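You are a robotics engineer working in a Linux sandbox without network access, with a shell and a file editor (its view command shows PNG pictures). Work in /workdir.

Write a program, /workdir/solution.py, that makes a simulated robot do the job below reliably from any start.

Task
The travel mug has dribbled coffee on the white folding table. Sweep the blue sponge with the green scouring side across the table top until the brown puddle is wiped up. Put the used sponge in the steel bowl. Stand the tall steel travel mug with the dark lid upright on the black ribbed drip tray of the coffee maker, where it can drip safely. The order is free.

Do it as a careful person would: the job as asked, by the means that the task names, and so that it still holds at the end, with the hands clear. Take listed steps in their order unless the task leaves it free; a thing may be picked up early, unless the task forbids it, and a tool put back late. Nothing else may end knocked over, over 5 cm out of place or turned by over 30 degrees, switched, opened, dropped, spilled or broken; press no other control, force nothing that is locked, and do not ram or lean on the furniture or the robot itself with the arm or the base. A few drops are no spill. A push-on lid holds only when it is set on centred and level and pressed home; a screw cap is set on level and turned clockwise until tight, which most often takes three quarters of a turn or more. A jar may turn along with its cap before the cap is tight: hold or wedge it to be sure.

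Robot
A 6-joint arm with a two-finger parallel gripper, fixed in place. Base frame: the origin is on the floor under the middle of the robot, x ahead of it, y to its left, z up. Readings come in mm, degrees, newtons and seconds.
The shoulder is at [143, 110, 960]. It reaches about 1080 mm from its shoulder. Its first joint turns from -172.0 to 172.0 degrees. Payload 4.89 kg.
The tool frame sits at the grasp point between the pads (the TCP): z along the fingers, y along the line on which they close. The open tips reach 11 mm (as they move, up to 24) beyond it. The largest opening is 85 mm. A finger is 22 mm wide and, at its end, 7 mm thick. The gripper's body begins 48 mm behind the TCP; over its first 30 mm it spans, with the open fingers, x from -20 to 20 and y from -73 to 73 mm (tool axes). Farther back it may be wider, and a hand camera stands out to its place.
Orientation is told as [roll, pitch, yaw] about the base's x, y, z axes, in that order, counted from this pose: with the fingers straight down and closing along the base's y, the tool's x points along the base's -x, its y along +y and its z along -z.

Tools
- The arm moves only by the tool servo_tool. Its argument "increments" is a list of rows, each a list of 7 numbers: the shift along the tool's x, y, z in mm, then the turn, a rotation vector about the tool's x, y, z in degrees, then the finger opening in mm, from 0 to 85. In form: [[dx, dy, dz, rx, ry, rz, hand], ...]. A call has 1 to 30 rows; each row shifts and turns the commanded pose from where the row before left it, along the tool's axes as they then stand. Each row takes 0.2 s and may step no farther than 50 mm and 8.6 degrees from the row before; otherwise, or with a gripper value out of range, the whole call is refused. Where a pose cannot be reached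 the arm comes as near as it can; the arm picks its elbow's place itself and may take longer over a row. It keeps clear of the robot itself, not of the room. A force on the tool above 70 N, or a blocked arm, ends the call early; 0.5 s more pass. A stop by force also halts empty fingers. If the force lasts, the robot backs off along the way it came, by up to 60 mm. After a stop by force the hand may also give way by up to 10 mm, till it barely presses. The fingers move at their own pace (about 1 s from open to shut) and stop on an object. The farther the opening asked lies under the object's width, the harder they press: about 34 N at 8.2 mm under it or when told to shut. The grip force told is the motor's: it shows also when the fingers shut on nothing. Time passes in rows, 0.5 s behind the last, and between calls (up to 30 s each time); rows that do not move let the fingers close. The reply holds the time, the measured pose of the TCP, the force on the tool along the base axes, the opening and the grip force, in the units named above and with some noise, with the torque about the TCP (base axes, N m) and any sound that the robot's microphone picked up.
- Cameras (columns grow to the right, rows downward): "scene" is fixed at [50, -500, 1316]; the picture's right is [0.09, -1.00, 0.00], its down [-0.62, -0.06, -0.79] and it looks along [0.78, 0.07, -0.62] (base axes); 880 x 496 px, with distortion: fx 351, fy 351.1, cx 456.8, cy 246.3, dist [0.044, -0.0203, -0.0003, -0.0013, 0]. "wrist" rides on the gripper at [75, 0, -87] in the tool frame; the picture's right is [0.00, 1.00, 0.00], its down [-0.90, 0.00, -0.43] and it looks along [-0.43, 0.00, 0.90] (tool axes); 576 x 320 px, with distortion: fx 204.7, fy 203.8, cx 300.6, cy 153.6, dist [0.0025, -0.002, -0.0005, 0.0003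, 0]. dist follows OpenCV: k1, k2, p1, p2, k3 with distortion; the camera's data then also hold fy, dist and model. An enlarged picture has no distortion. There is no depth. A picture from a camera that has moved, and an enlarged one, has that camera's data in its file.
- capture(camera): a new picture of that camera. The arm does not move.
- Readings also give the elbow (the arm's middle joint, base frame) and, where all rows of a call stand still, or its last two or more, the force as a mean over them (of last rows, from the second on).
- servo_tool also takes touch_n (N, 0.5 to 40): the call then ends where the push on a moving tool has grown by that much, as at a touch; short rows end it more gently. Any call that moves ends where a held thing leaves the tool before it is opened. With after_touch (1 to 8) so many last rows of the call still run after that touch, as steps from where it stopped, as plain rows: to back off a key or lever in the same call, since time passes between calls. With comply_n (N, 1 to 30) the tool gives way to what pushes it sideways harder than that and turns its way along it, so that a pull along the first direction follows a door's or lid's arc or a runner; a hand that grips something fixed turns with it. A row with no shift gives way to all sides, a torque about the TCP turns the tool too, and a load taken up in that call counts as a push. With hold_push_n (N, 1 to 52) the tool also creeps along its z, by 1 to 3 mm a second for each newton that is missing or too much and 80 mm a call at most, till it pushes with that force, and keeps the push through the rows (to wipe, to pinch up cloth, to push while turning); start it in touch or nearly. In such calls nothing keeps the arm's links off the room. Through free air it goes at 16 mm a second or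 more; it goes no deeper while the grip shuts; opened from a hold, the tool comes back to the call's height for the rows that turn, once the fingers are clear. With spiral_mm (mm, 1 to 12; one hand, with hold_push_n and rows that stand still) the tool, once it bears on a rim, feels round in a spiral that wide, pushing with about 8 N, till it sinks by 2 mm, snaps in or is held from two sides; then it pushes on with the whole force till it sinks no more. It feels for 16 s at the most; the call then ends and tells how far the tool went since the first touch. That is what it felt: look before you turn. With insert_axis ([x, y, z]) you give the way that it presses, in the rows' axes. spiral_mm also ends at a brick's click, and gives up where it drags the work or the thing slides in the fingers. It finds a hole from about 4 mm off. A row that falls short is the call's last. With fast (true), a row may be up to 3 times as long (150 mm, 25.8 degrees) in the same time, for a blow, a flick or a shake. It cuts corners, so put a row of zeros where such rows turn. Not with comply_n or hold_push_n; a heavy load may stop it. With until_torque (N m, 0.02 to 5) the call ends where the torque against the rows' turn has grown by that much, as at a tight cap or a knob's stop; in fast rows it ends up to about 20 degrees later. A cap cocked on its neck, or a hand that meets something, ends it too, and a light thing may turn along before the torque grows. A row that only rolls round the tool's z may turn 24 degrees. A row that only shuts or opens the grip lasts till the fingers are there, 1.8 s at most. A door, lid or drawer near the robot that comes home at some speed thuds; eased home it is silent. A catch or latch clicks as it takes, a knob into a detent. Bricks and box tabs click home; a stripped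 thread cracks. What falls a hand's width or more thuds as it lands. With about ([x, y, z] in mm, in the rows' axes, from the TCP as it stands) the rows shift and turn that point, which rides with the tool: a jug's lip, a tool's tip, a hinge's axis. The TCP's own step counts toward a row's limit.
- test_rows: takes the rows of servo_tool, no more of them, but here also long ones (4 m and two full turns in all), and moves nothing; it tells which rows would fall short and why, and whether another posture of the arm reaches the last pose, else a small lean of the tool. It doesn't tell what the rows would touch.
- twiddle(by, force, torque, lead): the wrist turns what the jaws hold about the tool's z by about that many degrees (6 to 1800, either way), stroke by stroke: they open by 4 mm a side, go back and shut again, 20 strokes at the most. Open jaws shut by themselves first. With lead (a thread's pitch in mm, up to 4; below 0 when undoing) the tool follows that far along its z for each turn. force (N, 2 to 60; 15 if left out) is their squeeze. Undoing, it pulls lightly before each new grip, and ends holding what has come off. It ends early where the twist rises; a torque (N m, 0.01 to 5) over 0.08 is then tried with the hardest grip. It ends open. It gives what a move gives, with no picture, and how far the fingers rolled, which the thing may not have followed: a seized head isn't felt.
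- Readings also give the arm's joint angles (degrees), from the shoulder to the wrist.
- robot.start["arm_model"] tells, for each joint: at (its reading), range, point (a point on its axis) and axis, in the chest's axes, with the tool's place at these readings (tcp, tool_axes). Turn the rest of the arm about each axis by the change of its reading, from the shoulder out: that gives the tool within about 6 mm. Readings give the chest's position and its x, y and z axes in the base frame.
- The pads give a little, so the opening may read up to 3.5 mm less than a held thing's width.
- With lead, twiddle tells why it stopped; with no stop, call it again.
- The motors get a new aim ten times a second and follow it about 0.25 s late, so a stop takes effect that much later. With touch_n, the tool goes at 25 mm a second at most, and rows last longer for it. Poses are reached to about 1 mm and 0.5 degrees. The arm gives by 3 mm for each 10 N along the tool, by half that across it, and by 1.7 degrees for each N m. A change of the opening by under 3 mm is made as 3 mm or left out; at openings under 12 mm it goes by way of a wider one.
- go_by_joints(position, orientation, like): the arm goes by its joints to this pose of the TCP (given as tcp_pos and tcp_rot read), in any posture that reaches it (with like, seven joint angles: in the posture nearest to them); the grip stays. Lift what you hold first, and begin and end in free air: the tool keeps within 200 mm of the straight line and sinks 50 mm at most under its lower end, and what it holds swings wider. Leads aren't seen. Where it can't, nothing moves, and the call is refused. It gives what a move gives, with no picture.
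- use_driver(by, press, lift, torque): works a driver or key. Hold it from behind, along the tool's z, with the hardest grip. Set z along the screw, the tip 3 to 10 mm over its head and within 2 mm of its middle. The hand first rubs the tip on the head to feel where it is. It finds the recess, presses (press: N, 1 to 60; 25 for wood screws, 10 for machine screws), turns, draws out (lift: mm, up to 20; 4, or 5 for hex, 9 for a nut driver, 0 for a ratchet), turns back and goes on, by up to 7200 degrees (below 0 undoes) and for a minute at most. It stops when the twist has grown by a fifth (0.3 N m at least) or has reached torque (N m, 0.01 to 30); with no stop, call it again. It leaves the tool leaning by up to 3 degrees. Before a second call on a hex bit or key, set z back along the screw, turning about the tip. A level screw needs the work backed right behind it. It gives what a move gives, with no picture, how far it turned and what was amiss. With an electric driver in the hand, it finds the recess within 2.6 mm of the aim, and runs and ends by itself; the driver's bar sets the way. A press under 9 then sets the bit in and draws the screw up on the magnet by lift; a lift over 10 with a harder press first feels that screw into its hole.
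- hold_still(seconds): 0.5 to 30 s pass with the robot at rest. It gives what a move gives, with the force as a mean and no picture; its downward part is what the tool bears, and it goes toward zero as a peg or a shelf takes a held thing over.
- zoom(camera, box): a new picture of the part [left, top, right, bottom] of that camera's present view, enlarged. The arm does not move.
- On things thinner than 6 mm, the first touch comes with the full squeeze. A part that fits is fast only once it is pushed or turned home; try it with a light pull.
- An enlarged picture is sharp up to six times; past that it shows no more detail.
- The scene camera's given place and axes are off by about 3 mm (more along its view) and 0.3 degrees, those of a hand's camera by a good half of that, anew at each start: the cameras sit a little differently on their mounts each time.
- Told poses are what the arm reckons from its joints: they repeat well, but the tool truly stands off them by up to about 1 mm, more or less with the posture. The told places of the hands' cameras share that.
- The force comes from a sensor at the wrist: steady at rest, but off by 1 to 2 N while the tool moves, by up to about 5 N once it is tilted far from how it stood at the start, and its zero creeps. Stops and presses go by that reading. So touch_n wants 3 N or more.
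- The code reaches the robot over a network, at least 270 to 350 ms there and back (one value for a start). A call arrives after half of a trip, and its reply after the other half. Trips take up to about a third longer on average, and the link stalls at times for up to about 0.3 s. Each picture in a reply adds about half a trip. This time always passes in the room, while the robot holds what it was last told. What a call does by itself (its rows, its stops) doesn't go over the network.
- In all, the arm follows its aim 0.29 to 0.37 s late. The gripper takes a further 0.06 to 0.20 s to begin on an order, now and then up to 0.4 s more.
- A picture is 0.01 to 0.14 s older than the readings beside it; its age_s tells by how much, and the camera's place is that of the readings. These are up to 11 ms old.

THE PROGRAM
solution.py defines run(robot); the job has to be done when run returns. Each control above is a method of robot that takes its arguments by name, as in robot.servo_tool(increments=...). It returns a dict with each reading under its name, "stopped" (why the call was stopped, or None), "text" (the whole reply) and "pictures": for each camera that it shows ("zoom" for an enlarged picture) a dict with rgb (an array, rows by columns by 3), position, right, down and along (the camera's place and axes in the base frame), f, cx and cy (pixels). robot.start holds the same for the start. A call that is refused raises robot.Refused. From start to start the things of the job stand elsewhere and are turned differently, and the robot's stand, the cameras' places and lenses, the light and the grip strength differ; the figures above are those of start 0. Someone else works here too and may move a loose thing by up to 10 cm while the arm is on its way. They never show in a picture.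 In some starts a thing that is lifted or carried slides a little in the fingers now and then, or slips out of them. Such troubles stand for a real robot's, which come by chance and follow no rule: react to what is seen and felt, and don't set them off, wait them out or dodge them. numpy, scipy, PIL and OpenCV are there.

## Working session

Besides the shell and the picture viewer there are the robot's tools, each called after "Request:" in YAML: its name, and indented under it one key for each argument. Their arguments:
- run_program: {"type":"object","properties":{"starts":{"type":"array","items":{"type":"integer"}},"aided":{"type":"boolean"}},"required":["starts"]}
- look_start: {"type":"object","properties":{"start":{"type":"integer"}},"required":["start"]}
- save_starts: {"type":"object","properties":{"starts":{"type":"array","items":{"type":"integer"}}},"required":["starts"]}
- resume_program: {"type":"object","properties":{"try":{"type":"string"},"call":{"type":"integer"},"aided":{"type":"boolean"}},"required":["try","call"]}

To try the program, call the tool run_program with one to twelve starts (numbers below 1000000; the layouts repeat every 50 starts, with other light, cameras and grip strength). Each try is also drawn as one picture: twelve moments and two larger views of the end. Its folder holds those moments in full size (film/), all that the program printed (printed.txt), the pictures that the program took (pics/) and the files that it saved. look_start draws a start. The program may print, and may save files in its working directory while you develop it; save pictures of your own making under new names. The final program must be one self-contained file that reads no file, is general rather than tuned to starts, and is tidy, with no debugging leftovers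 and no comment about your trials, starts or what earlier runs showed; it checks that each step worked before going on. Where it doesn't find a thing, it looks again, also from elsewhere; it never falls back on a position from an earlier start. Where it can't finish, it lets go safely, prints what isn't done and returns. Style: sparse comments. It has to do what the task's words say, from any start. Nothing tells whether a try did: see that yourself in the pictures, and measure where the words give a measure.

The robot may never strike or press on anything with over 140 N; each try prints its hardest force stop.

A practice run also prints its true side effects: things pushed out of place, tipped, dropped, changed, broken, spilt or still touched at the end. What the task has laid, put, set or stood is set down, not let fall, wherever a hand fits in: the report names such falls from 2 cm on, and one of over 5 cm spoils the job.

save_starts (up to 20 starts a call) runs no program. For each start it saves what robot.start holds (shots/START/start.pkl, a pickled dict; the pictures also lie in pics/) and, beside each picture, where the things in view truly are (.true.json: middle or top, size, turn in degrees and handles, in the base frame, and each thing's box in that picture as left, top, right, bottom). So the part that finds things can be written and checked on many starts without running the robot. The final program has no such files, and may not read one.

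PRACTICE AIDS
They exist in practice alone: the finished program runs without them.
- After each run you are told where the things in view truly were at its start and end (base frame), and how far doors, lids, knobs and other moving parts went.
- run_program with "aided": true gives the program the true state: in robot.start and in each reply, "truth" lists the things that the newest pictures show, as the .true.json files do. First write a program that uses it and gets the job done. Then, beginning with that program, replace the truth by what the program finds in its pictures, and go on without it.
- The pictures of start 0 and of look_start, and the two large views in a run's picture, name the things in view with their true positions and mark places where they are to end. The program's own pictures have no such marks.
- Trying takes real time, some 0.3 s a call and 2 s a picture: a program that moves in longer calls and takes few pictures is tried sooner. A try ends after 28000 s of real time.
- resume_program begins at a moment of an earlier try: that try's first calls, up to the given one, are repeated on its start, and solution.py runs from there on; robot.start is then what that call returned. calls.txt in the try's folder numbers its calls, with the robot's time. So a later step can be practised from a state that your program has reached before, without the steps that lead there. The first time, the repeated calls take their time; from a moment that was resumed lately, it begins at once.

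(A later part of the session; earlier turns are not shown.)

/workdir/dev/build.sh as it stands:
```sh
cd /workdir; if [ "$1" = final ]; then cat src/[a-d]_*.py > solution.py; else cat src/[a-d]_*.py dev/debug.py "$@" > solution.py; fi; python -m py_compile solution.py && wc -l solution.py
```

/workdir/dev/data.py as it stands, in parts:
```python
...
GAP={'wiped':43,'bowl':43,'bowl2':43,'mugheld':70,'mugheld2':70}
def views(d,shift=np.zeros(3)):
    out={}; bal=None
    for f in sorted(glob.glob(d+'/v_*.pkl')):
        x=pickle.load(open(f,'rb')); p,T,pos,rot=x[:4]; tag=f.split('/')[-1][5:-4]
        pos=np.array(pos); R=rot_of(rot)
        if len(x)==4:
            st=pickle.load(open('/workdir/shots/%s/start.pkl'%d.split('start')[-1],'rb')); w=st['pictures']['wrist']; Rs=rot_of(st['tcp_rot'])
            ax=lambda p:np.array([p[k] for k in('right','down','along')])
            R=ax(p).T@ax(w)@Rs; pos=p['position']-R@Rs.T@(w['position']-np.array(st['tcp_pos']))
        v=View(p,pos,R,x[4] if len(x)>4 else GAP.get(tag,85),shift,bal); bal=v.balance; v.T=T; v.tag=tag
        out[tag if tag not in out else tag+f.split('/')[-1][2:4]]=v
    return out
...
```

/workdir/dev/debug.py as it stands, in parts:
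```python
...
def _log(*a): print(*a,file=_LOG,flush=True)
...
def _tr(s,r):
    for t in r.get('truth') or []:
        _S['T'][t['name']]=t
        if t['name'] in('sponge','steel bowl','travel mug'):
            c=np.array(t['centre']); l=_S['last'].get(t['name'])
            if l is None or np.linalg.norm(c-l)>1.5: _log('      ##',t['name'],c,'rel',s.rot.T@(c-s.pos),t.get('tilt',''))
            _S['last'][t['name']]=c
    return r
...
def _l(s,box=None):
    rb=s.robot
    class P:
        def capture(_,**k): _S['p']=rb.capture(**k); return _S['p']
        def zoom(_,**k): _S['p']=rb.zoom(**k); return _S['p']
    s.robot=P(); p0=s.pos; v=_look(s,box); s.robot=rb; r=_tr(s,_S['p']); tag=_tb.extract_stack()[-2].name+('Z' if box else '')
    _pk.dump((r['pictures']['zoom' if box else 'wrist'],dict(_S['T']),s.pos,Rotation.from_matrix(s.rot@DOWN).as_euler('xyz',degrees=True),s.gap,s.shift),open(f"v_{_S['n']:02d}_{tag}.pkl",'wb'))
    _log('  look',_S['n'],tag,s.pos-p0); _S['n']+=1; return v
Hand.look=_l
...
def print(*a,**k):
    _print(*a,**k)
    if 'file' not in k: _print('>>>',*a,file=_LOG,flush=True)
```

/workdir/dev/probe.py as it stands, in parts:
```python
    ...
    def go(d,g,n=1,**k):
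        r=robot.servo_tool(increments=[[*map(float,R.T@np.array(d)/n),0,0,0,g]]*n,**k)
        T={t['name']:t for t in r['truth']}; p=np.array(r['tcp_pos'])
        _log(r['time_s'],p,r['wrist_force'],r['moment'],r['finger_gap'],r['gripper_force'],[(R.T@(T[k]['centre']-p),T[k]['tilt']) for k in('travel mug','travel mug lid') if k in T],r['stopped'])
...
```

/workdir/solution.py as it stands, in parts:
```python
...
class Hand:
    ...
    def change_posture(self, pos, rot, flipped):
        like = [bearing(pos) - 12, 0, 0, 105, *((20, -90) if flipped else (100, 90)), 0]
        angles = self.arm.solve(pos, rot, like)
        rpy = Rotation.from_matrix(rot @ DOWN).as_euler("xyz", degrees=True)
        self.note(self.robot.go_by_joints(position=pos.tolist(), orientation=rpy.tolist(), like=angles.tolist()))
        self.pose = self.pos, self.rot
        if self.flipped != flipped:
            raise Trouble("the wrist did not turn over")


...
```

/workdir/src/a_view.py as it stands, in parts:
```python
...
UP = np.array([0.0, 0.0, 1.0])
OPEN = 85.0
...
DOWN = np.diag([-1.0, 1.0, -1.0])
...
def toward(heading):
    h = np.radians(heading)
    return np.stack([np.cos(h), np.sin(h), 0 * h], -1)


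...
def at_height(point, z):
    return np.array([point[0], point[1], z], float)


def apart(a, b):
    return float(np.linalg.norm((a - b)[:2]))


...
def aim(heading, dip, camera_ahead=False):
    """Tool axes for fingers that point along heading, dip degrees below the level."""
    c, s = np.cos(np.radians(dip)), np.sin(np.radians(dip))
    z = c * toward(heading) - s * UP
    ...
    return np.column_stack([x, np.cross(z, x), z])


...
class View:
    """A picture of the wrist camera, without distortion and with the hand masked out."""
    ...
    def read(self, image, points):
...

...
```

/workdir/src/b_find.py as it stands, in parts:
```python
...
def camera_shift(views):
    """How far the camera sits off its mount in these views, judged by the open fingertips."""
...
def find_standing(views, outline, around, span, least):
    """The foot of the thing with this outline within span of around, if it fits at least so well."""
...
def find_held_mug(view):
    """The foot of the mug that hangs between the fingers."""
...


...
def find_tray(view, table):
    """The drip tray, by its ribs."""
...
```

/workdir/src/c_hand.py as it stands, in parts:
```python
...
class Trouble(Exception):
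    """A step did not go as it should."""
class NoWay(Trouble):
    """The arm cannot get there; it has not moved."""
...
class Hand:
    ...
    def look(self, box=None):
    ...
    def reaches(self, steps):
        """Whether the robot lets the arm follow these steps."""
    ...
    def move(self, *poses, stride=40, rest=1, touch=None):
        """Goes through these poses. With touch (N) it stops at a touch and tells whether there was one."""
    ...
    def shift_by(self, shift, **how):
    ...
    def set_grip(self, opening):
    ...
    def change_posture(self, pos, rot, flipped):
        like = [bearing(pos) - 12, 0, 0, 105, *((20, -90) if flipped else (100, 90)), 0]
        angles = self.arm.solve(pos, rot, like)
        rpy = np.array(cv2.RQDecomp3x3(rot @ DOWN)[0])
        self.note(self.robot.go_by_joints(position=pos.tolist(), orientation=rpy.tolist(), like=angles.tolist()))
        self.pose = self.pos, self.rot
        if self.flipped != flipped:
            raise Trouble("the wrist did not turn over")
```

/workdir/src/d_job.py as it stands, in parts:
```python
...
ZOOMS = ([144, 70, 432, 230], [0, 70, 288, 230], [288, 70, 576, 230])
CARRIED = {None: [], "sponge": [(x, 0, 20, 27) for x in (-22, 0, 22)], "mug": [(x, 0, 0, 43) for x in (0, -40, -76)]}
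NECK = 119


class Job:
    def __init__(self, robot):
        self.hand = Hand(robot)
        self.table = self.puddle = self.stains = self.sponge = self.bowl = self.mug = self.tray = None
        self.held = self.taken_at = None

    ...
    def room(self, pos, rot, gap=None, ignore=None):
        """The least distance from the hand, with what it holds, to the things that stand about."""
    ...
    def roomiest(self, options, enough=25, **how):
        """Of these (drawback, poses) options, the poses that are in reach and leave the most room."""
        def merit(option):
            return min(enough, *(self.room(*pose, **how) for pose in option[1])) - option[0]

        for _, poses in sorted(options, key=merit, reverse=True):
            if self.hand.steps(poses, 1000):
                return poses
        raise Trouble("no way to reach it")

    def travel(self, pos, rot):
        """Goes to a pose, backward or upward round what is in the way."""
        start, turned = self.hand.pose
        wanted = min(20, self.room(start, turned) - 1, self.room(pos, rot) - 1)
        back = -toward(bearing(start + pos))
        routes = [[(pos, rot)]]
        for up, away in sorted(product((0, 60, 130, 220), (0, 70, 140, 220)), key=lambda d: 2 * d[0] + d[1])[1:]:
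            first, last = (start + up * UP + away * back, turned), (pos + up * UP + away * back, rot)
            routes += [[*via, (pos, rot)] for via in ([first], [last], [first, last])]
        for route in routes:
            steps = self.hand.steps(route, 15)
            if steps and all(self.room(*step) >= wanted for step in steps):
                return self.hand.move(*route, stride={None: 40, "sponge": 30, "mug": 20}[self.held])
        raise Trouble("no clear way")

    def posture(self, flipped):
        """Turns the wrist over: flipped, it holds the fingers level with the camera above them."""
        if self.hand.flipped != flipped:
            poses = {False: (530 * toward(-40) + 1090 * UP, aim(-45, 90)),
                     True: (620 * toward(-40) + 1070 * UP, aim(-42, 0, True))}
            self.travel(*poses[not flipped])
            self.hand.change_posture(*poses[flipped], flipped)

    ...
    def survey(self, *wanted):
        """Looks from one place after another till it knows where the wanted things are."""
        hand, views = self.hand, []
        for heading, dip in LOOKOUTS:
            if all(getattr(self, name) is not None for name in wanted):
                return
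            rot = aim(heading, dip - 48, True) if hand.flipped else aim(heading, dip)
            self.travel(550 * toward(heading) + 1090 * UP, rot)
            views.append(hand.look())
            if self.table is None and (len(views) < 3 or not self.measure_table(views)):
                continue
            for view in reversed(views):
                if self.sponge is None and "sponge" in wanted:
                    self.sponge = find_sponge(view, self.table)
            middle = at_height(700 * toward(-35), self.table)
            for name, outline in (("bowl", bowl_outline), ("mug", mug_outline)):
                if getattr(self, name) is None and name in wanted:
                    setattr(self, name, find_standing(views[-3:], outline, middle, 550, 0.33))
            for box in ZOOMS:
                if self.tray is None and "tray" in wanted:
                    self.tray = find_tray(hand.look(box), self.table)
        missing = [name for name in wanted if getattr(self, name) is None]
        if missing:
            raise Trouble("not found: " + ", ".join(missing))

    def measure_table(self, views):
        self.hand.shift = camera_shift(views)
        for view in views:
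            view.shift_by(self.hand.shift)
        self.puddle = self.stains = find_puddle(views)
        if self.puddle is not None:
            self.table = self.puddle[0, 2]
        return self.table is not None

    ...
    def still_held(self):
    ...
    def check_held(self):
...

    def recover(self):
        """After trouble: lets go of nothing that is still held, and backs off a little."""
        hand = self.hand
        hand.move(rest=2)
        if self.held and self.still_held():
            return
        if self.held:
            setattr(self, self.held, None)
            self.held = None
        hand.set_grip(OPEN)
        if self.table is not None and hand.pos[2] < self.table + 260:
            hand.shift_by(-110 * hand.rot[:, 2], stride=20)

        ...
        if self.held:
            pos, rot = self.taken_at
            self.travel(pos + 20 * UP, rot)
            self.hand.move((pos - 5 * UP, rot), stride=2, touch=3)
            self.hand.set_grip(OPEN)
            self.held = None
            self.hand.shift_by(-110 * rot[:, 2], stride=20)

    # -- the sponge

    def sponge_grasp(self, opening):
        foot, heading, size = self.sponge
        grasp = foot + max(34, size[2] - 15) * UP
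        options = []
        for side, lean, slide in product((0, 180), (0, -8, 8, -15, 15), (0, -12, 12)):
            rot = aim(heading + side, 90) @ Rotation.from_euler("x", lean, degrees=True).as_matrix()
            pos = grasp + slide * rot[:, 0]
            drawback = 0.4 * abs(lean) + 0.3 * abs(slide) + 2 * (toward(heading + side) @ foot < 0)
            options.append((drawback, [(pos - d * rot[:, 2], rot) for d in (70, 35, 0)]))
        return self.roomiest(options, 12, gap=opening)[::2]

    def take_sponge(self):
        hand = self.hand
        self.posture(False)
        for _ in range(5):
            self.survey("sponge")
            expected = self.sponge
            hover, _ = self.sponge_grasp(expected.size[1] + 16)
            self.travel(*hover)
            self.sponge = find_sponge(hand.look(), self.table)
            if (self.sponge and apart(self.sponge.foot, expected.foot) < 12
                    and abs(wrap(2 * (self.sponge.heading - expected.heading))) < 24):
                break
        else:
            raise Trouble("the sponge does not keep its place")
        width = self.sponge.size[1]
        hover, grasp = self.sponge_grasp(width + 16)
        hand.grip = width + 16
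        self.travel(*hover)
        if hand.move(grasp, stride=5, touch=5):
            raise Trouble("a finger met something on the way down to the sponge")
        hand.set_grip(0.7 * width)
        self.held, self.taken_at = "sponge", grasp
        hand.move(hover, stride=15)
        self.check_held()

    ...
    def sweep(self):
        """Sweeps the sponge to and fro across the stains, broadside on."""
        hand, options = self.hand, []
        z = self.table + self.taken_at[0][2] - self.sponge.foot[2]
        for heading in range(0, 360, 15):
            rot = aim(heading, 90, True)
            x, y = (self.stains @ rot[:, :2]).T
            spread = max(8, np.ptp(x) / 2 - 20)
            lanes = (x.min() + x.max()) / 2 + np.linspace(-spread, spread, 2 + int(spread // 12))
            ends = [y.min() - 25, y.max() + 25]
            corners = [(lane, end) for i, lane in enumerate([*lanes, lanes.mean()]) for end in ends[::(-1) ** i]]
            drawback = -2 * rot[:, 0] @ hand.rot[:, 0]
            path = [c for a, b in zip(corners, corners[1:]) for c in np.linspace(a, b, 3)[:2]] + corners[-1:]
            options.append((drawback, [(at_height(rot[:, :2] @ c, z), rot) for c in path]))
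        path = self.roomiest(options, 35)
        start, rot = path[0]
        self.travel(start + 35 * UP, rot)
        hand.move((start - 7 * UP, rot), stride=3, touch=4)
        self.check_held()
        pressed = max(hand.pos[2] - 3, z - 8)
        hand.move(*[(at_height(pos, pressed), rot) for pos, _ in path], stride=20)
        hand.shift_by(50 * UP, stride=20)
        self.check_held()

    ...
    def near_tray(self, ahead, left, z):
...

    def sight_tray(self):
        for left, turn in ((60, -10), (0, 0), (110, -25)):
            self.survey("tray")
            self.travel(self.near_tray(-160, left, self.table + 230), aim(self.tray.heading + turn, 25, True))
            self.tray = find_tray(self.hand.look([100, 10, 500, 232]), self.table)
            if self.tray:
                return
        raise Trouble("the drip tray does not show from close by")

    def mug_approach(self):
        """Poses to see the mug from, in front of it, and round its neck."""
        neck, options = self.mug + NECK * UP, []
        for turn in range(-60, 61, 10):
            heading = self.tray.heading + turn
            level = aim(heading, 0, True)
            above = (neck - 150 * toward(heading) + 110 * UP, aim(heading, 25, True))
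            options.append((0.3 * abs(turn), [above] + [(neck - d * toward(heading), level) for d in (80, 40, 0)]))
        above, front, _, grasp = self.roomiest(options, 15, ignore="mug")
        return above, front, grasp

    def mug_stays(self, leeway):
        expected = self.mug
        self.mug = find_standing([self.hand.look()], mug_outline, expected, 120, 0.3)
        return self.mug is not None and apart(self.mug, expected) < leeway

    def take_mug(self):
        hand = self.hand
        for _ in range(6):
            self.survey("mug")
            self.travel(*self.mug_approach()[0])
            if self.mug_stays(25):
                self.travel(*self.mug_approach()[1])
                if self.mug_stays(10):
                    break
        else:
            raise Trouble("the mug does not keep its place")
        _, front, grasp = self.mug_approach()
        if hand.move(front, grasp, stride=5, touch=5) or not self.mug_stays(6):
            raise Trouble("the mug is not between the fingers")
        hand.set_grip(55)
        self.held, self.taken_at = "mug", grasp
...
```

```bash
cd /workdir; python - <<'E'
def sub(f,a,b):
    s=open(f).read(); assert s.count(a)==1,(f,a,s.count(a)); open(f,'w').write(s.replace(a,b))
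A,B,C,D=('src/a_view.py','src/b_find.py','src/c_hand.py','src/d_job.py')
sub(C,'rpy = np.array(cv2.RQDecomp3x3(rot @ DOWN)[0])','rpy = Rotation.from_matrix(rot @ DOWN).as_euler("xyz", degrees=True)')
sub(D,'aim(-42, 0, True))}','aim(-42, 10, True))}')
sub(D,'''"mug": [(x, 0, 0, 43) for x in (0, -40, -76)]}
NECK = 119
''','''"mug": [(x, 0, 0, 43) for x in (35, 0, -55)]}
# Heights on the mug: the fingers enter at its neck and hold it lower, well under the push-on lid.
NECK, WAIST = 119, 92
''')
sub(D,'self.held = self.taken_at = None','self.held = self.rest = None')
sub(D,'''            if steps and all(self.room(*step) >= wanted for step in steps):
                return self.hand.move(*route, stride={None: 40, "sponge": 30, "mug": 20}[self.held])
        raise Trouble("no clear way")''','''            if steps and all(self.room(*step) >= wanted for step in steps) and self.hand.reaches(steps):
                return self.hand.move(*route, stride={None: 40, "sponge": 30, "mug": 20}[self.held])
        raise NoWay("no clear way")''')
sub(D,'raise Trouble("no way to reach it")','raise NoWay("no way to reach it")')
sub(D,'''            self.travel(550 * toward(heading) + 1090 * UP, rot)
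''','''            try:
                self.travel(550 * toward(heading) + 1090 * UP, rot)
            except NoWay:
                continue
''')
sub(D,'''        self.hand.shift = camera_shift(views)
        for view in views:
            view.shift_by(self.hand.shift)
''','''        self.hand.mount = self.hand.mount + camera_shift(views)
        for view in views:
            view.mount = self.hand.mount
''')
s=open(D).read()
a=s.index('    def recover(self):'); b=s.index('    # -- the sponge')
s=s[:a]+'''    def let_go(self):
        self.held = None
        self.hand.set_grip(OPEN)
        if self.table is not None and self.hand.pos[2] < self.table + 260:
            self.hand.shift_by(-110 * self.hand.rot[:, 2], stride=15)

    def put_down(self):
        """Lowers what is held onto its last resting place and lets go."""
        pos, rot = self.rest
        self.travel(at_height(pos, max(pos[2] + 10, self.hand.pos[2])), rot)
        self.hand.move((pos - 12 * UP, rot), stride=3, touch=3)
        self.let_go()

    def recover(self, keep=None):
        """After trouble: frees the hand, unless it still holds the thing to keep."""
        self.hand.move(rest=2)
        if not self.held:
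            self.let_go()
        elif not self.still_held():
            setattr(self, self.held, None)
            self.let_go()
        elif self.held != keep:
            self.put_down()

'''+s[b:]
s=s.replace('self.held, self.taken_at = "sponge", grasp','self.held, self.rest = "sponge", grasp')
s=s.replace('''z = self.table + self.taken_at[0][2] - self.sponge.foot[2]''','''z = self.rest[0][2]''')
s=s.replace('''pressed = max(hand.pos[2] - 3, z - 8)''','''pressed = max(hand.pos[2] - 6, z - 7)''')
s=s.replace('''grasp = foot + max(34, size[2] - 15) * UP''','''grasp = foot + max(33, size[2] - 15) * UP''')
s=s.replace('''self.table = self.puddle[0, 2]''','''self.table = self.puddle[0, 2] - 1.5''')
a=s.index('    def sight_tray(self):')
s=s[:a]+'''    def sight_tray(self):
        for left, turn in ((70, -10), (130, -25), (20, 0)):
            self.survey("tray")
            try:
                self.travel(self.near_tray(-160, left, self.table + 230), aim(self.tray.heading + turn, 25, True))
            except NoWay:
                continue
            self.tray = find_tray(self.hand.look([100, 10, 500, 232]), self.table)
            if self.tray:
                return
        raise Trouble("the drip tray does not show from close by")

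    def mug_approach(self):
        """Poses to see the mug from, in front of it, round its neck and round its waist."""
        neck, options = self.mug + NECK * UP, []
        for turn in range(-60, 61, 10):
            heading = self.tray.heading + turn
            level = aim(heading, 0, True)
            above = (neck - 150 * toward(heading) + 110 * UP, aim(heading, 25, True))
            poses = [(neck - d * toward(heading), level) for d in (80, 40, 0)]
            options.append((0.3 * abs(turn), [above, *poses, (self.mug + WAIST * UP, level)]))
        above, front, _, neck, waist = self.roomiest(options, 15, ignore="mug")
        return above, front, neck, waist

    def mug_stays(self, leeway):
        expected = self.mug
        self.mug = find_standing([self.hand.look()], mug_outline, expected, 120, 0.3)
        return self.mug is not None and apart(self.mug, expected) < leeway

    def take_mug(self):
        hand = self.hand
        for _ in range(6):
            self.survey("mug")
            self.travel(*self.mug_approach()[0])
            if self.mug_stays(25):
                self.travel(*self.mug_approach()[1])
                if self.mug_stays(10):
                    break
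        else:
            raise Trouble("the mug does not keep its place")
        _, front, neck, _ = self.mug_approach()
        if hand.move(front, neck, stride=5, touch=5) or not self.mug_stays(6):
            raise Trouble("the mug is not between the fingers")
        waist = self.mug + WAIST * UP, neck[1]
        hand.move((self.mug + NECK * UP, neck[1]), waist, stride=4, touch=4)
        hand.set_grip(55)
        self.held, self.rest = "mug", waist
        hand.shift_by(28 * UP, stride=7)

    def mug_in_hand(self, leeway):
        """Where the mug's foot is from the tool; it may have slid down by leeway."""
        view = self.hand.look()
        self.check_held()
        foot = find_held_mug(view)
        if foot is None or view.tcp[2] - foot[2] > WAIST + leeway:
            raise Trouble("the mug has slid in the fingers")
        return foot - view.tcp

    def stand_mug(self):
        hand = self.hand
        self.survey("table")
        self.posture(True)
        self.sight_tray()
        self.take_mug()
        self.mug_in_hand(9)
        level, top = aim(self.tray.heading, 0, True), self.tray.centre[2]
        if apart(hand.pos, self.near_tray(-100, 185, 0)) > 30:
            self.travel(self.near_tray(-100, 185, hand.pos[2]), level)
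            self.mug = at_height(hand.pos, self.table)
            self.rest = self.mug + WAIST * UP, level
            self.mug_in_hand(9)
        hand.move((self.near_tray(-100, 185, top + WAIST + 22), level), stride=20)
        offset = self.mug_in_hand(18)
        before, over, down = [(self.near_tray(ahead, left, top + up) - offset, level)
                              for ahead, left, up in ((-85, 100, 17), (-4, 0, 17), (-4, 0, -20))]
        hand.move(before, stride=20)
        if hand.move(over, stride=5, touch=6):
            hand.move(before, stride=10)
            raise Trouble("the mug met something on the way in")
        if not hand.move(down, stride=2, touch=4):
            hand.move(over, before, stride=10)
            raise Trouble("the mug did not come to rest on the tray")
        foot = at_height(hand.pos + offset, top)
        self.let_go()
        self.mug = find_standing([hand.look()], mug_outline, foot, 20, 0.18)
        if self.mug is None:
            raise Trouble("the mug does not show upright on the tray")


def run(robot):
    job, undone = Job(robot), []
    for step, keep, text in ((job.look_round, None, None), (job.wipe, "sponge", "the puddle is not wiped up"),
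                             (job.stow_sponge, "sponge", "the sponge is not in the bowl"),
                             (job.stand_mug, None, "the mug is not on the drip tray")):
        for attempt in range(8 if text else 1):
            try:
                if attempt:
                    job.recover(keep)
                step()
                break
            except (Trouble, robot.Refused) as trouble:
                print("Trouble:", trouble)
        else:
            undone += [text] * bool(text)
    print("Not done: " + "; ".join(undone) if undone else "Done.")
'''
open(D,'w').write(s)
G='dev/debug.py'
sub(G,'''        def zoom(_''','''        def hold_still(_,**k): return rb.hold_still(**k)
        def zoom(_''')
sub(G,'s.gap,s.shift),open','s.gap,s.mount,1),open')
sub(G,"_log('  look',_S['n'],tag,s.pos-p0)","_log('  look',_S['n'],tag,_S['r'].get('mean force'),s.gap)")
sub(G,"if t['name'] in('sponge','steel bowl','travel mug'):","if t['name'] in('sponge','steel bowl','travel mug','travel mug lid'):")
open('dev/data.py','w').write(open('dev/data.py').read().replace('''v=View(p,pos,R,x[4] if len(x)>4 else GAP.get(tag,85),shift,bal)''','''v=View(p,pos,R,x[4] if len(x)>4 else GAP.get(tag,85),x[5] if len(x)>6 else R.T@(p['position']-pos)+(x[5] if len(x)>5 else shift),bal)'''))
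E
sh dev/build.sh
```

```text
964 solution.py
```

Request:
run_program:
  starts: [59,60,62,63]
  aided: true

```text
start 59: the program ran to its end; ended at 170 s after 96 calls; force stops 0; side effects: none; picture: runs/013_start59/film.png
truly, at the start (base frame, mm): sponge middle [343.0, -339.0, 736.0]; steel bowl middle [728.0, -217.0, 760.0], turned 56.0 degrees; travel mug middle [587.0, -559.0, 806.0], turned 135.0 degrees; coffee maker drip tray top [322.0, -760.0, 820.0], turned -135.0 degrees; travel mug lid middle [587.0, -559.0, 874.0], turned 135.0 degrees; coffee maker lid middle [320.0, -758.0, 1128.0], turned to -0.0 degrees (shut 0.0, open 80.0); small cup key middle [426.0, -797.0, 1146.0], slid to -0.0 (shut 0.0, open 2.0); silicone trivet middle [544.0, -559.0, 723.0], turned 135.0 degrees; medium cup key middle [393.0, -830.0, 1146.0], slid to -0.0 (shut 0.0, open 2.0); pod coffee maker middle [327.0, -842.0, 971.0], turned -135.0 degrees; large cup key middle [360.0, -863.0, 1146.0], slid to -0.0 (shut 0.0, open 2.0)
truly, at the end (base frame, mm): sponge middle [731.0, -219.0, 755.0]; steel bowl middle [728.0, -217.0, 760.0], turned 56.0 degrees; travel mug middle [322.0, -756.0, 900.0], turned 135.0 degrees; coffee maker drip tray top [322.0, -760.0, 820.0], turned -135.0 degrees; travel mug lid middle [322.0, -756.0, 968.0], turned 135.0 degrees; coffee pod middle [273.0, -745.0, 750.0], turned 172.0 degrees; coffee pod middle [323.0, -695.0, 750.0], turned 135.0 degrees; coffee pod middle [223.0, -795.0, 750.0], turned -151.0 degrees; pod coffee maker middle [327.0, -842.0, 971.0], turned -135.0 degrees; coffee maker lid middle [320.0, -758.0, 1128.0], turned to -0.0 degrees (shut 0.0, open 80.0); pod drawer middle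 [307.0, -831.0, 735.0], slid to 0.0 (shut 0.0, open 240.0); coffee pod middle [173.0, -846.0, 750.0], turned -114.0 degrees; pod drawer stand middle [336.0, -859.0, 759.0], turned -135.0 degrees; coffee maker water tank middle [308.0, -948.0, 932.0], turned -135.0 degrees; medium cup key middle [393.0, -830.0, 1146.0], slid to -0.0 (shut 0.0, open 2.0); small cup key middle [426.0, -797.0, 1146.0], slid to -0.0 (shut 0.0, open 2.0)
truly, parts that move: coffee maker lid turns from 0 (shut) to 80 (open) degrees: -0 at the start, -0 to -0 on the way, -0 at the end; small cup key slides from 0 (shut) to 2 (open) mm: -0 at the start, -0 to -0 on the way, -0 at the end; medium cup key slides from 0 (shut) to 2 (open) mm: -0 at the start, -0 to -0 on the way, -0 at the end; large cup key slides from 0 (shut) to 2 (open) mm: -0 at the start, -0 to -0 on the way, -0 at the end; microwave time dial turns from 0 (shut) to 270 (open) degrees: 0 at the start, 0 to 0 on the way, 0 at the end; microwave start key slides from 0 (shut) to 2 (open) mm: -0 at the start, -0 to -0 on the way, -0 at the end; microwave stop key slides from 0 (shut) to 2 (open) mm: -0 at the start, -0 to -0 on the way, -0 at the end; pod drawer slides from 0 (shut) to 240 (open) mm: 0 at the start, 0 to 0 on the way, 0 at the end
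Done.

start 60: the program ran to its end; ended at 222 s after 122 calls; force stops 0; side effects: none; picture: runs/013_start60/film.png
truly, at the start (base frame, mm): sponge middle [268.0, -515.0, 736.0]; steel bowl middle [892.0, -402.0, 760.0], turned -169.0 degrees; travel mug middle [658.0, -559.0, 806.0], turned 135.0 degrees; coffee maker drip tray top [393.0, -760.0, 820.0], turned -135.0 degrees; coffee maker lid middle [391.0, -758.0, 1128.0], turned to -0.0 degrees (shut 0.0, open 80.0)
truly, at the end (base frame, mm): sponge middle [895.0, -406.0, 755.0]; steel bowl middle [892.0, -402.0, 760.0], turned -169.0 degrees; travel mug middle [393.0, -755.0, 900.0], turned 135.0 degrees; coffee maker drip tray top [393.0, -760.0, 820.0], turned -135.0 degrees; travel mug lid middle [393.0, -755.0, 968.0], turned 135.0 degrees; coffee pod middle [344.0, -745.0, 750.0], turned 172.0 degrees; coffee pod middle [394.0, -695.0, 750.0], turned 135.0 degrees; coffee pod middle [293.0, -795.0, 750.0], turned -151.0 degrees; pod coffee maker middle [398.0, -842.0, 971.0], turned -135.0 degrees; coffee maker lid middle [391.0, -758.0, 1128.0], turned to -0.0 degrees (shut 0.0, open 80.0); pod drawer middle [378.0, -831.0, 735.0], slid to 0.0 (shut 0.0, open 240.0); coffee pod middle [243.0, -846.0, 750.0], turned -114.0 degrees; pod drawer stand middle [407.0, -859.0, 759.0], turned -135.0 degrees; coffee maker water tank middle [378.0, -948.0, 932.0], turned -135.0 degrees; silicone trivet middle [615.0, -559.0, 723.0], turned 135.0 degrees; can of dog food chicken middle [224.0, -1070.0, 970.0], turned -113.0 degrees
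truly, parts that move: coffee maker lid turns from 0 (shut) to 80 (open) degrees: -0 at the start, -0 to -0 on the way, -0 at the end; microwave time dial turns from 0 (shut) to 270 (open) degrees: 0 at the start, 0 to 0 on the way, 0 at the end; pod drawer slides from 0 (shut) to 240 (open) mm: 0 at the start, 0 to 0 on the way, 0 at the end; microwave start key slides from 0 (shut) to 2 (open) mm: -0 at the start, -0 to -0 on the way, -0 at the end; microwave stop key slides from 0 (shut) to 2 (open) mm: -0 at the start, -0 to -0 on the way, -0 at the end
solution.py:872: UserWarning: Gimbal lock detected. Setting third angle to zero since it is not possible to uniquely determine all angles.
  offset = self.mug_in_hand(18)
Trouble: the mug has slid in the fingers
Done.

start 62: the program ran to its end; ended at 163 s after 93 calls; force stops 0; side effects: none; picture: runs/013_start62/film.png
truly, at the start (base frame, mm): sponge middle [361.0, -566.0, 736.0]; steel bowl middle [870.0, -349.0, 760.0], turned 128.0 degrees; travel mug middle [693.0, -523.0, 806.0], turned 135.0 degrees; coffee maker drip tray top [428.0, -724.0, 820.0], turned -135.0 degrees; coffee maker lid middle [426.0, -723.0, 1128.0], turned to -0.0 degrees (shut 0.0, open 80.0)
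truly, at the end (base frame, mm): sponge middle [873.0, -353.0, 754.0]; steel bowl middle [870.0, -350.0, 760.0], turned 128.0 degrees; travel mug middle [429.0, -720.0, 900.0], turned 134.0 degrees; coffee maker drip tray top [428.0, -724.0, 820.0], turned -135.0 degrees; travel mug lid middle [429.0, -720.0, 968.0], turned 134.0 degrees; coffee pod middle [379.0, -710.0, 750.0], turned 172.0 degrees; coffee pod middle [429.0, -660.0, 750.0], turned 135.0 degrees; coffee pod middle [329.0, -760.0, 750.0], turned -151.0 degrees; pod coffee maker middle [433.0, -807.0, 971.0], turned -135.0 degrees; coffee maker lid middle [426.0, -723.0, 1128.0], turned to -0.0 degrees (shut 0.0, open 80.0); pod drawer middle [413.0, -795.0, 735.0], slid to 0.0 (shut 0.0, open 240.0); coffee pod middle [279.0, -810.0, 750.0], turned -114.0 degrees; pod drawer stand middle [442.0, -824.0, 759.0], turned -135.0 degrees; coffee maker water tank middle [414.0, -913.0, 932.0], turned -135.0 degrees; medium cup key middle [499.0, -795.0, 1146.0], slid to -0.0 (shut 0.0, open 2.0); small cup key middle [532.0, -762.0, 1146.0], slid to -0.0 (shut 0.0, open 2.0)
truly, parts that move: coffee maker lid turns from 0 (shut) to 80 (open) degrees: -0 at the start, -0 to -0 on the way, -0 at the end; small cup key slides from 0 (shut) to 2 (open) mm: -0 at the start, -0 to -0 on the way, -0 at the end; medium cup key slides from 0 (shut) to 2 (open) mm: -0 at the start, -0 to -0 on the way, -0 at the end; large cup key slides from 0 (shut) to 2 (open) mm: -0 at the start, -0 to -0 on the way, -0 at the end; coffee maker power key slides from 0 (shut) to 2 (open) mm: -0 at the start, -0 to -0 on the way, -0 at the end; pod drawer slides from 0 (shut) to 240 (open) mm: 0 at the start, 0 to 0 on the way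, 0 at the end; microwave start key slides from 0 (shut) to 2 (open) mm: -0 at the start, -0 to -0 on the way, -0 at the end; microwave time dial turns from 0 (shut) to 270 (open) degrees: 0 at the start, 0 to 0 on the way, 0 at the end
solution.py:836: UserWarning: Gimbal lock detected. Setting third angle to zero since it is not possible to uniquely determine all angles.
  if self.mug_stays(10):
solution.py:841: UserWarning: Gimbal lock detected. Setting third angle to zero since it is not possible to uniquely determine all angles.
  if hand.move(front, neck, stride=5, touch=5) or not self.mug_stays(6):
solution.py:864: UserWarning: Gimbal lock detected. Setting third angle to zero since it is not possible to uniquely determine all angles.
  self.mug_in_hand(9)
solution.py:870: UserWarning: Gimbal lock detected. Setting third angle to zero since it is not possible to uniquely determine all angles.
  self.mug_in_hand(9)
solution.py:872: UserWarning: Gimbal lock detected. Setting third angle to zero since it is not possible to uniquely determine all angles.
  offset = self.mug_in_hand(18)
Done.

start 63: the program ran to its end; ended at 202 s after 117 calls; force stops 0; side effects: none; picture: runs/013_start63/film.png
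truly, at the start (base frame, mm): sponge middle [247.0, -575.0, 736.0]; steel bowl middle [873.0, -316.0, 760.0], turned 175.0 degrees; travel mug middle [622.0, -523.0, 806.0], turned 135.0 degrees; coffee maker drip tray top [357.0, -724.0, 820.0], turned -135.0 degrees; microwave time dial middle [863.0, -1.0, 892.0], turned to 0.0 degrees (shut 0.0, open 270.0); microwave start key middle [848.0, -23.0, 812.0], slid to -0.0 (shut 0.0, open 2.0)
truly, at the end (base frame, mm): sponge middle [877.0, -321.0, 755.0]; steel bowl middle [874.0, -316.0, 760.0], turned 175.0 degrees; travel mug middle [360.0, -723.0, 900.0], turned 135.0 degrees; coffee maker drip tray top [357.0, -724.0, 820.0], turned -135.0 degrees; travel mug lid middle [360.0, -723.0, 968.0], turned 135.0 degrees; coffee pod middle [308.0, -710.0, 750.0], turned 172.0 degrees; coffee pod middle [358.0, -660.0, 750.0], turned 135.0 degrees; coffee pod middle [258.0, -760.0, 750.0], turned -151.0 degrees; pod coffee maker middle [363.0, -807.0, 971.0], turned -135.0 degrees; coffee maker lid middle [356.0, -723.0, 1128.0], turned to -0.0 degrees (shut 0.0, open 80.0); pod drawer middle [343.0, -795.0, 735.0], slid to 0.0 (shut 0.0, open 240.0); coffee pod middle [208.0, -810.0, 750.0], turned -114.0 degrees; pod drawer stand middle [371.0, -824.0, 759.0], turned -135.0 degrees; coffee maker water tank middle [343.0, -913.0, 932.0], turned -135.0 degrees; medium cup key middle [428.0, -795.0, 1146.0], slid to -0.0 (shut 0.0, open 2.0); small cup key middle [462.0, -762.0, 1146.0], slid to -0.0 (shut 0.0, open 2.0)
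truly, parts that move: microwave time dial turns from 0 (shut) to 270 (open) degrees: 0 at the start, 0 to 0 on the way, 0 at the end; microwave start key slides from 0 (shut) to 2 (open) mm: -0 at the start, -0 to -0 on the way, -0 at the end; coffee maker lid turns from 0 (shut) to 80 (open) degrees: -0 at the start, -0 to -0 on the way, -0 at the end; small cup key slides from 0 (shut) to 2 (open) mm: -0 at the start, -0 to -0 on the way, -0 at the end; medium cup key slides from 0 (shut) to 2 (open) mm: -0 at the start, -0 to -0 on the way, -0 at the end; large cup key slides from 0 (shut) to 2 (open) mm: -0 at the start, -0 to -0 on the way, -0 at the end; coffee maker power key slides from 0 (shut) to 2 (open) mm: -0 at the start, -0 to -0 on the way, -0 at the end; pod drawer slides from 0 (shut) to 240 (open) mm: 0 at the start, 0 to 0 on the way, 0 at the end
Done.
```

```bash
cd /workdir; awk '/sight_tray/{f=1} f' runs/013_start60/log.txt | grep -v "lid" | sed 's/ err \[[^]]*\]//; s/ q \[[^]]*\]//' | cut -c1-190
```

```text
  move sight_tray/travel 1 [ 333.4 -594.7  950.7] F [-3.1  0.5 -0.3] gap 85.2 0.0 t 109.7  
  look 12 sight_trayZ [-3.06, 0.4, -0.44] 85.2
    find_tray  [array([ 397.2, -762.3,  819.7]), -45.21] [0.74] 0.6 s
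    roomiest mug_approach 139.2 z [ 70. -71.  -0.] x 0
  move take_mug/travel 1 [ 550.5 -450.2  956.7] F [-3.1  0.3 -0.4] gap 85.2 0.1 t 115.2  
  look 13 mug_stays [-3.15, 0.51, -0.29] 85.2
    find_standing mug_outline [ 658.6 -558.6  728.1] [0.5, 0.17, 0.15, 0.11] 0.4 s
    roomiest mug_approach 138.9 z [ 70. -71.  -0.] x 0
  move take_mug/travel 1 [ 601.9 -502.1  847.2] F [-3.5  0.1  0.6] gap 85.2 0.1 t 120.0  
  look 14 mug_stays [-3.42, 0.06, 0.38] 85.2
    find_standing mug_outline [ 658.4 -558.7  727.4] [0.49, 0.15, 0.18, 0.16] 0.5 s
    roomiest mug_approach 139.1 z [ 70. -71.  -0.] x 0
  move stand_mug/take_mug 2 [ 658.5 -558.1  846.4] F [-3.6  0.2  0.5] gap 85.2 0.1 t 127.2  
  look 15 mug_stays [-3.66, 0.2, 0.36] 85.2
    find_standing mug_outline [ 658.2 -558.5  727.1] [0.5, 0.2, 0.18, 0.19] 0.6 s
  move stand_mug/take_mug 2 [ 658.4 -558.6  818.2] F [-3.2 -0.2  0.6] gap 85.2 0.0 t 132.5  
  move take_mug/set_grip 0 [ 658.3 -558.5  818.3] err  F [-3.3  0.2  0.7] gap 78.4 27.4 t 134.7  
      ## travel mug [ 658. -559.  834.] rel [-12.    0.5   0.2] 0
  move take_mug/shift_by 1 [ 658.2 -558.5  846. ] F [-3.1 -0.2 -2.9] gap 78.4 27.5 t 136.8  
  look 16 mug_in_hand [-2.99, -0.05, -2.79] 78.4
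    find_standing mug_outline [ 656.4 -554.8  755. ] [0.41, 0.41] 0.2 s
      ## travel mug [ 458. -560.  835.] rel [-12.3   0.   -0.2] 0
  move stand_mug/travel 1 [ 458.2 -560.1  847.3] F [-3.   0.2 -2.3] gap 78.4 28.4 t 142.7  
  look 17 mug_in_hand [-2.9, 0.16, -2.27] 78.4
    find_standing mug_outline [ 458.9 -560.5  755.9] [0.43, 0.21] 0.2 s
      ## travel mug [ 457. -562.  921.] rel [-12.8   0.8  -0.2] 0
  move run/stand_mug 1 [ 457.7 -561.6  933.8] F [-3.3 -0.1 -2.6] gap 78.4 27.7 t 147.1  
  look 18 mug_in_hand [-3.11, -0.07, -2.66] 78.4
    find_standing mug_outline None [0.18] 0.1 s
  move run/recover 0 [ 457.7 -561.6  933.6] err  F [-3.2  0.  -2.6] gap 78.4 27.7 t 150.5  
  move put_down/travel 1 [ 458.4 -560.8  933.5] F [-3.3  0.1 -2.4] gap 78.4 27.9 t 152.2  
      ## travel mug [ 458. -560.  834.] rel [-12.3  -0.1  -0.2] 1
      ## travel mug [ 457. -561.  800.] rel [-12.9   0.8  -0.2] 0
  move recover/put_down 1 [ 457.7 -560.7  812.9] F [-3.4 -0.2 -0.5] gap 78.4 27.8 t 162.8 TOUCH 
  move let_go/set_grip 0 [ 458.2 -559.5  812.8] err  F [-3.4 -0.3  0.3] gap 85.2 0.1 t 164.9  
  move let_go/shift_by 1 [ 381.2 -482.3  813.7] F [-3.1 -0.3  0.4] gap 85.2 0.1 t 167.7  
  move sight_tray/travel 1 [ 335.5 -598.4  951.1] F [-3.2  0.  -0.5] gap 85.2 0.0 t 170.2  
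  look 19 sight_trayZ [-3.32, 0.24, -0.55] 85.2
    find_tray  [array([ 395.6, -759.9,  821.5]), -45.04] [0.74] 0.7 s
    roomiest mug_approach 16.5 z [ 71. -71.  -0.] x 0
  move take_mug/travel 1 [ 352.5 -453.5  950.9] F [-3.   0.6 -0.3] gap 85.2 0.0 t 175.1  
  look 20 mug_stays [-2.87, 0.36, -0.2] 85.2
    find_standing mug_outline [ 458.8 -560.5  720.8] [0.52, 0.17, 0.14, 0.07] 0.5 s
    roomiest mug_approach 16.3 z [ 71. -71.  -0.] x 0
  move take_mug/travel 1 [ 401.4 -503.6  840.1] F [-3.2 -0.3  0.2] gap 85.2 0.0 t 179.9  
  look 21 mug_stays [-3.09, -0.2, 0.26] 85.2
    find_standing mug_outline [ 458.4 -560.5  721.6] [0.52, 0.14, 0.14, 0.13] 0.5 s
    roomiest mug_approach 16.4 z [ 71. -71.  -0.] x 0
  move stand_mug/take_mug 2 [ 458.5 -560.3  840. ] F [-3.4  0.3  0. ] gap 85.2 0.0 t 187.2  
  look 22 mug_stays [-3.4, 0.31, -0.02] 85.2
    find_standing mug_outline [ 458.2 -559.6  721.2] [0.48, 0.16, 0.14, 0.11] 0.6 s
  move stand_mug/take_mug 2 [ 458.7 -559.4  812.5] F [-3.2  0.2  0.4] gap 85.2 0.0 t 192.6  
  move take_mug/set_grip 0 [ 458.6 -559.3  812.9] err  F [-3.7  0.1  1.4] gap 78.4 27.9 t 194.8  
      ## travel mug [ 458. -560.  828.] rel [-12.7   0.1   0.1] 0
  move take_mug/shift_by 1 [ 458.1 -559.8  840.7] F [-3.3 -0.1 -2.6] gap 78.4 28.5 t 196.9  
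  look 23 mug_in_hand [-3.4, -0.02, -2.74] 78.4
    find_standing mug_outline [ 458.2 -560.7  748.9] [0.4, 0.19] 0.2 s
      ## travel mug [ 456. -558.  923.] rel [-12.5   0.3   0. ] 0
  move run/stand_mug 1 [ 456.2 -557.7  935.5] F [-3.2 -0.1 -2.9] gap 78.4 28.1 t 201.2  
  look 24 mug_in_hand [-3.32, -0.03, -2.87] 78.4
    find_standing mug_outline [ 455.9 -558.8  843.4] [0.3] 0.1 s
      ## travel mug [ 406. -628.  917.] rel [-13.2   0.   -0.6] 1
  move run/stand_mug 1 [ 406.4 -628.4  930.2] F [-3.2  0.3 -2.6] gap 78.4 28.3 t 205.4  
      ## travel mug [ 393. -755.  917.] rel [-12.8   0.5  -0.7] 1
  move run/stand_mug 1 [ 393.8 -755.2  929.8] F [-3.1  0.2 -2.5] gap 78.4 27.7 t 211.8  
      ## travel mug [ 394. -755.  900.] rel [-13.3   0.3  -0.4] 0
  move run/stand_mug 1 [ 394.5 -755.   913.3] F [-2.7 -0.3 -0.6] gap 78.4 28.2 t 215.2 TOUCH 
  move let_go/set_grip 0 [ 393.6 -754.6  913.3] err  F [-3.1 -0.4 -0.2] gap 85.2 0.1 t 217.3  
  move let_go/shift_by 1 [ 316.6 -677.6  913.9] F [-3.1 -0.3  0. ] gap 85.2 0.0 t 220.1  
  look 25 stand_mug [-3.08, -0.15, -0.17] 85.2
    find_standing mug_outline [ 395.  -757.   821.9] [0.34, 0.19] 0.2 s
>>> Done.
```

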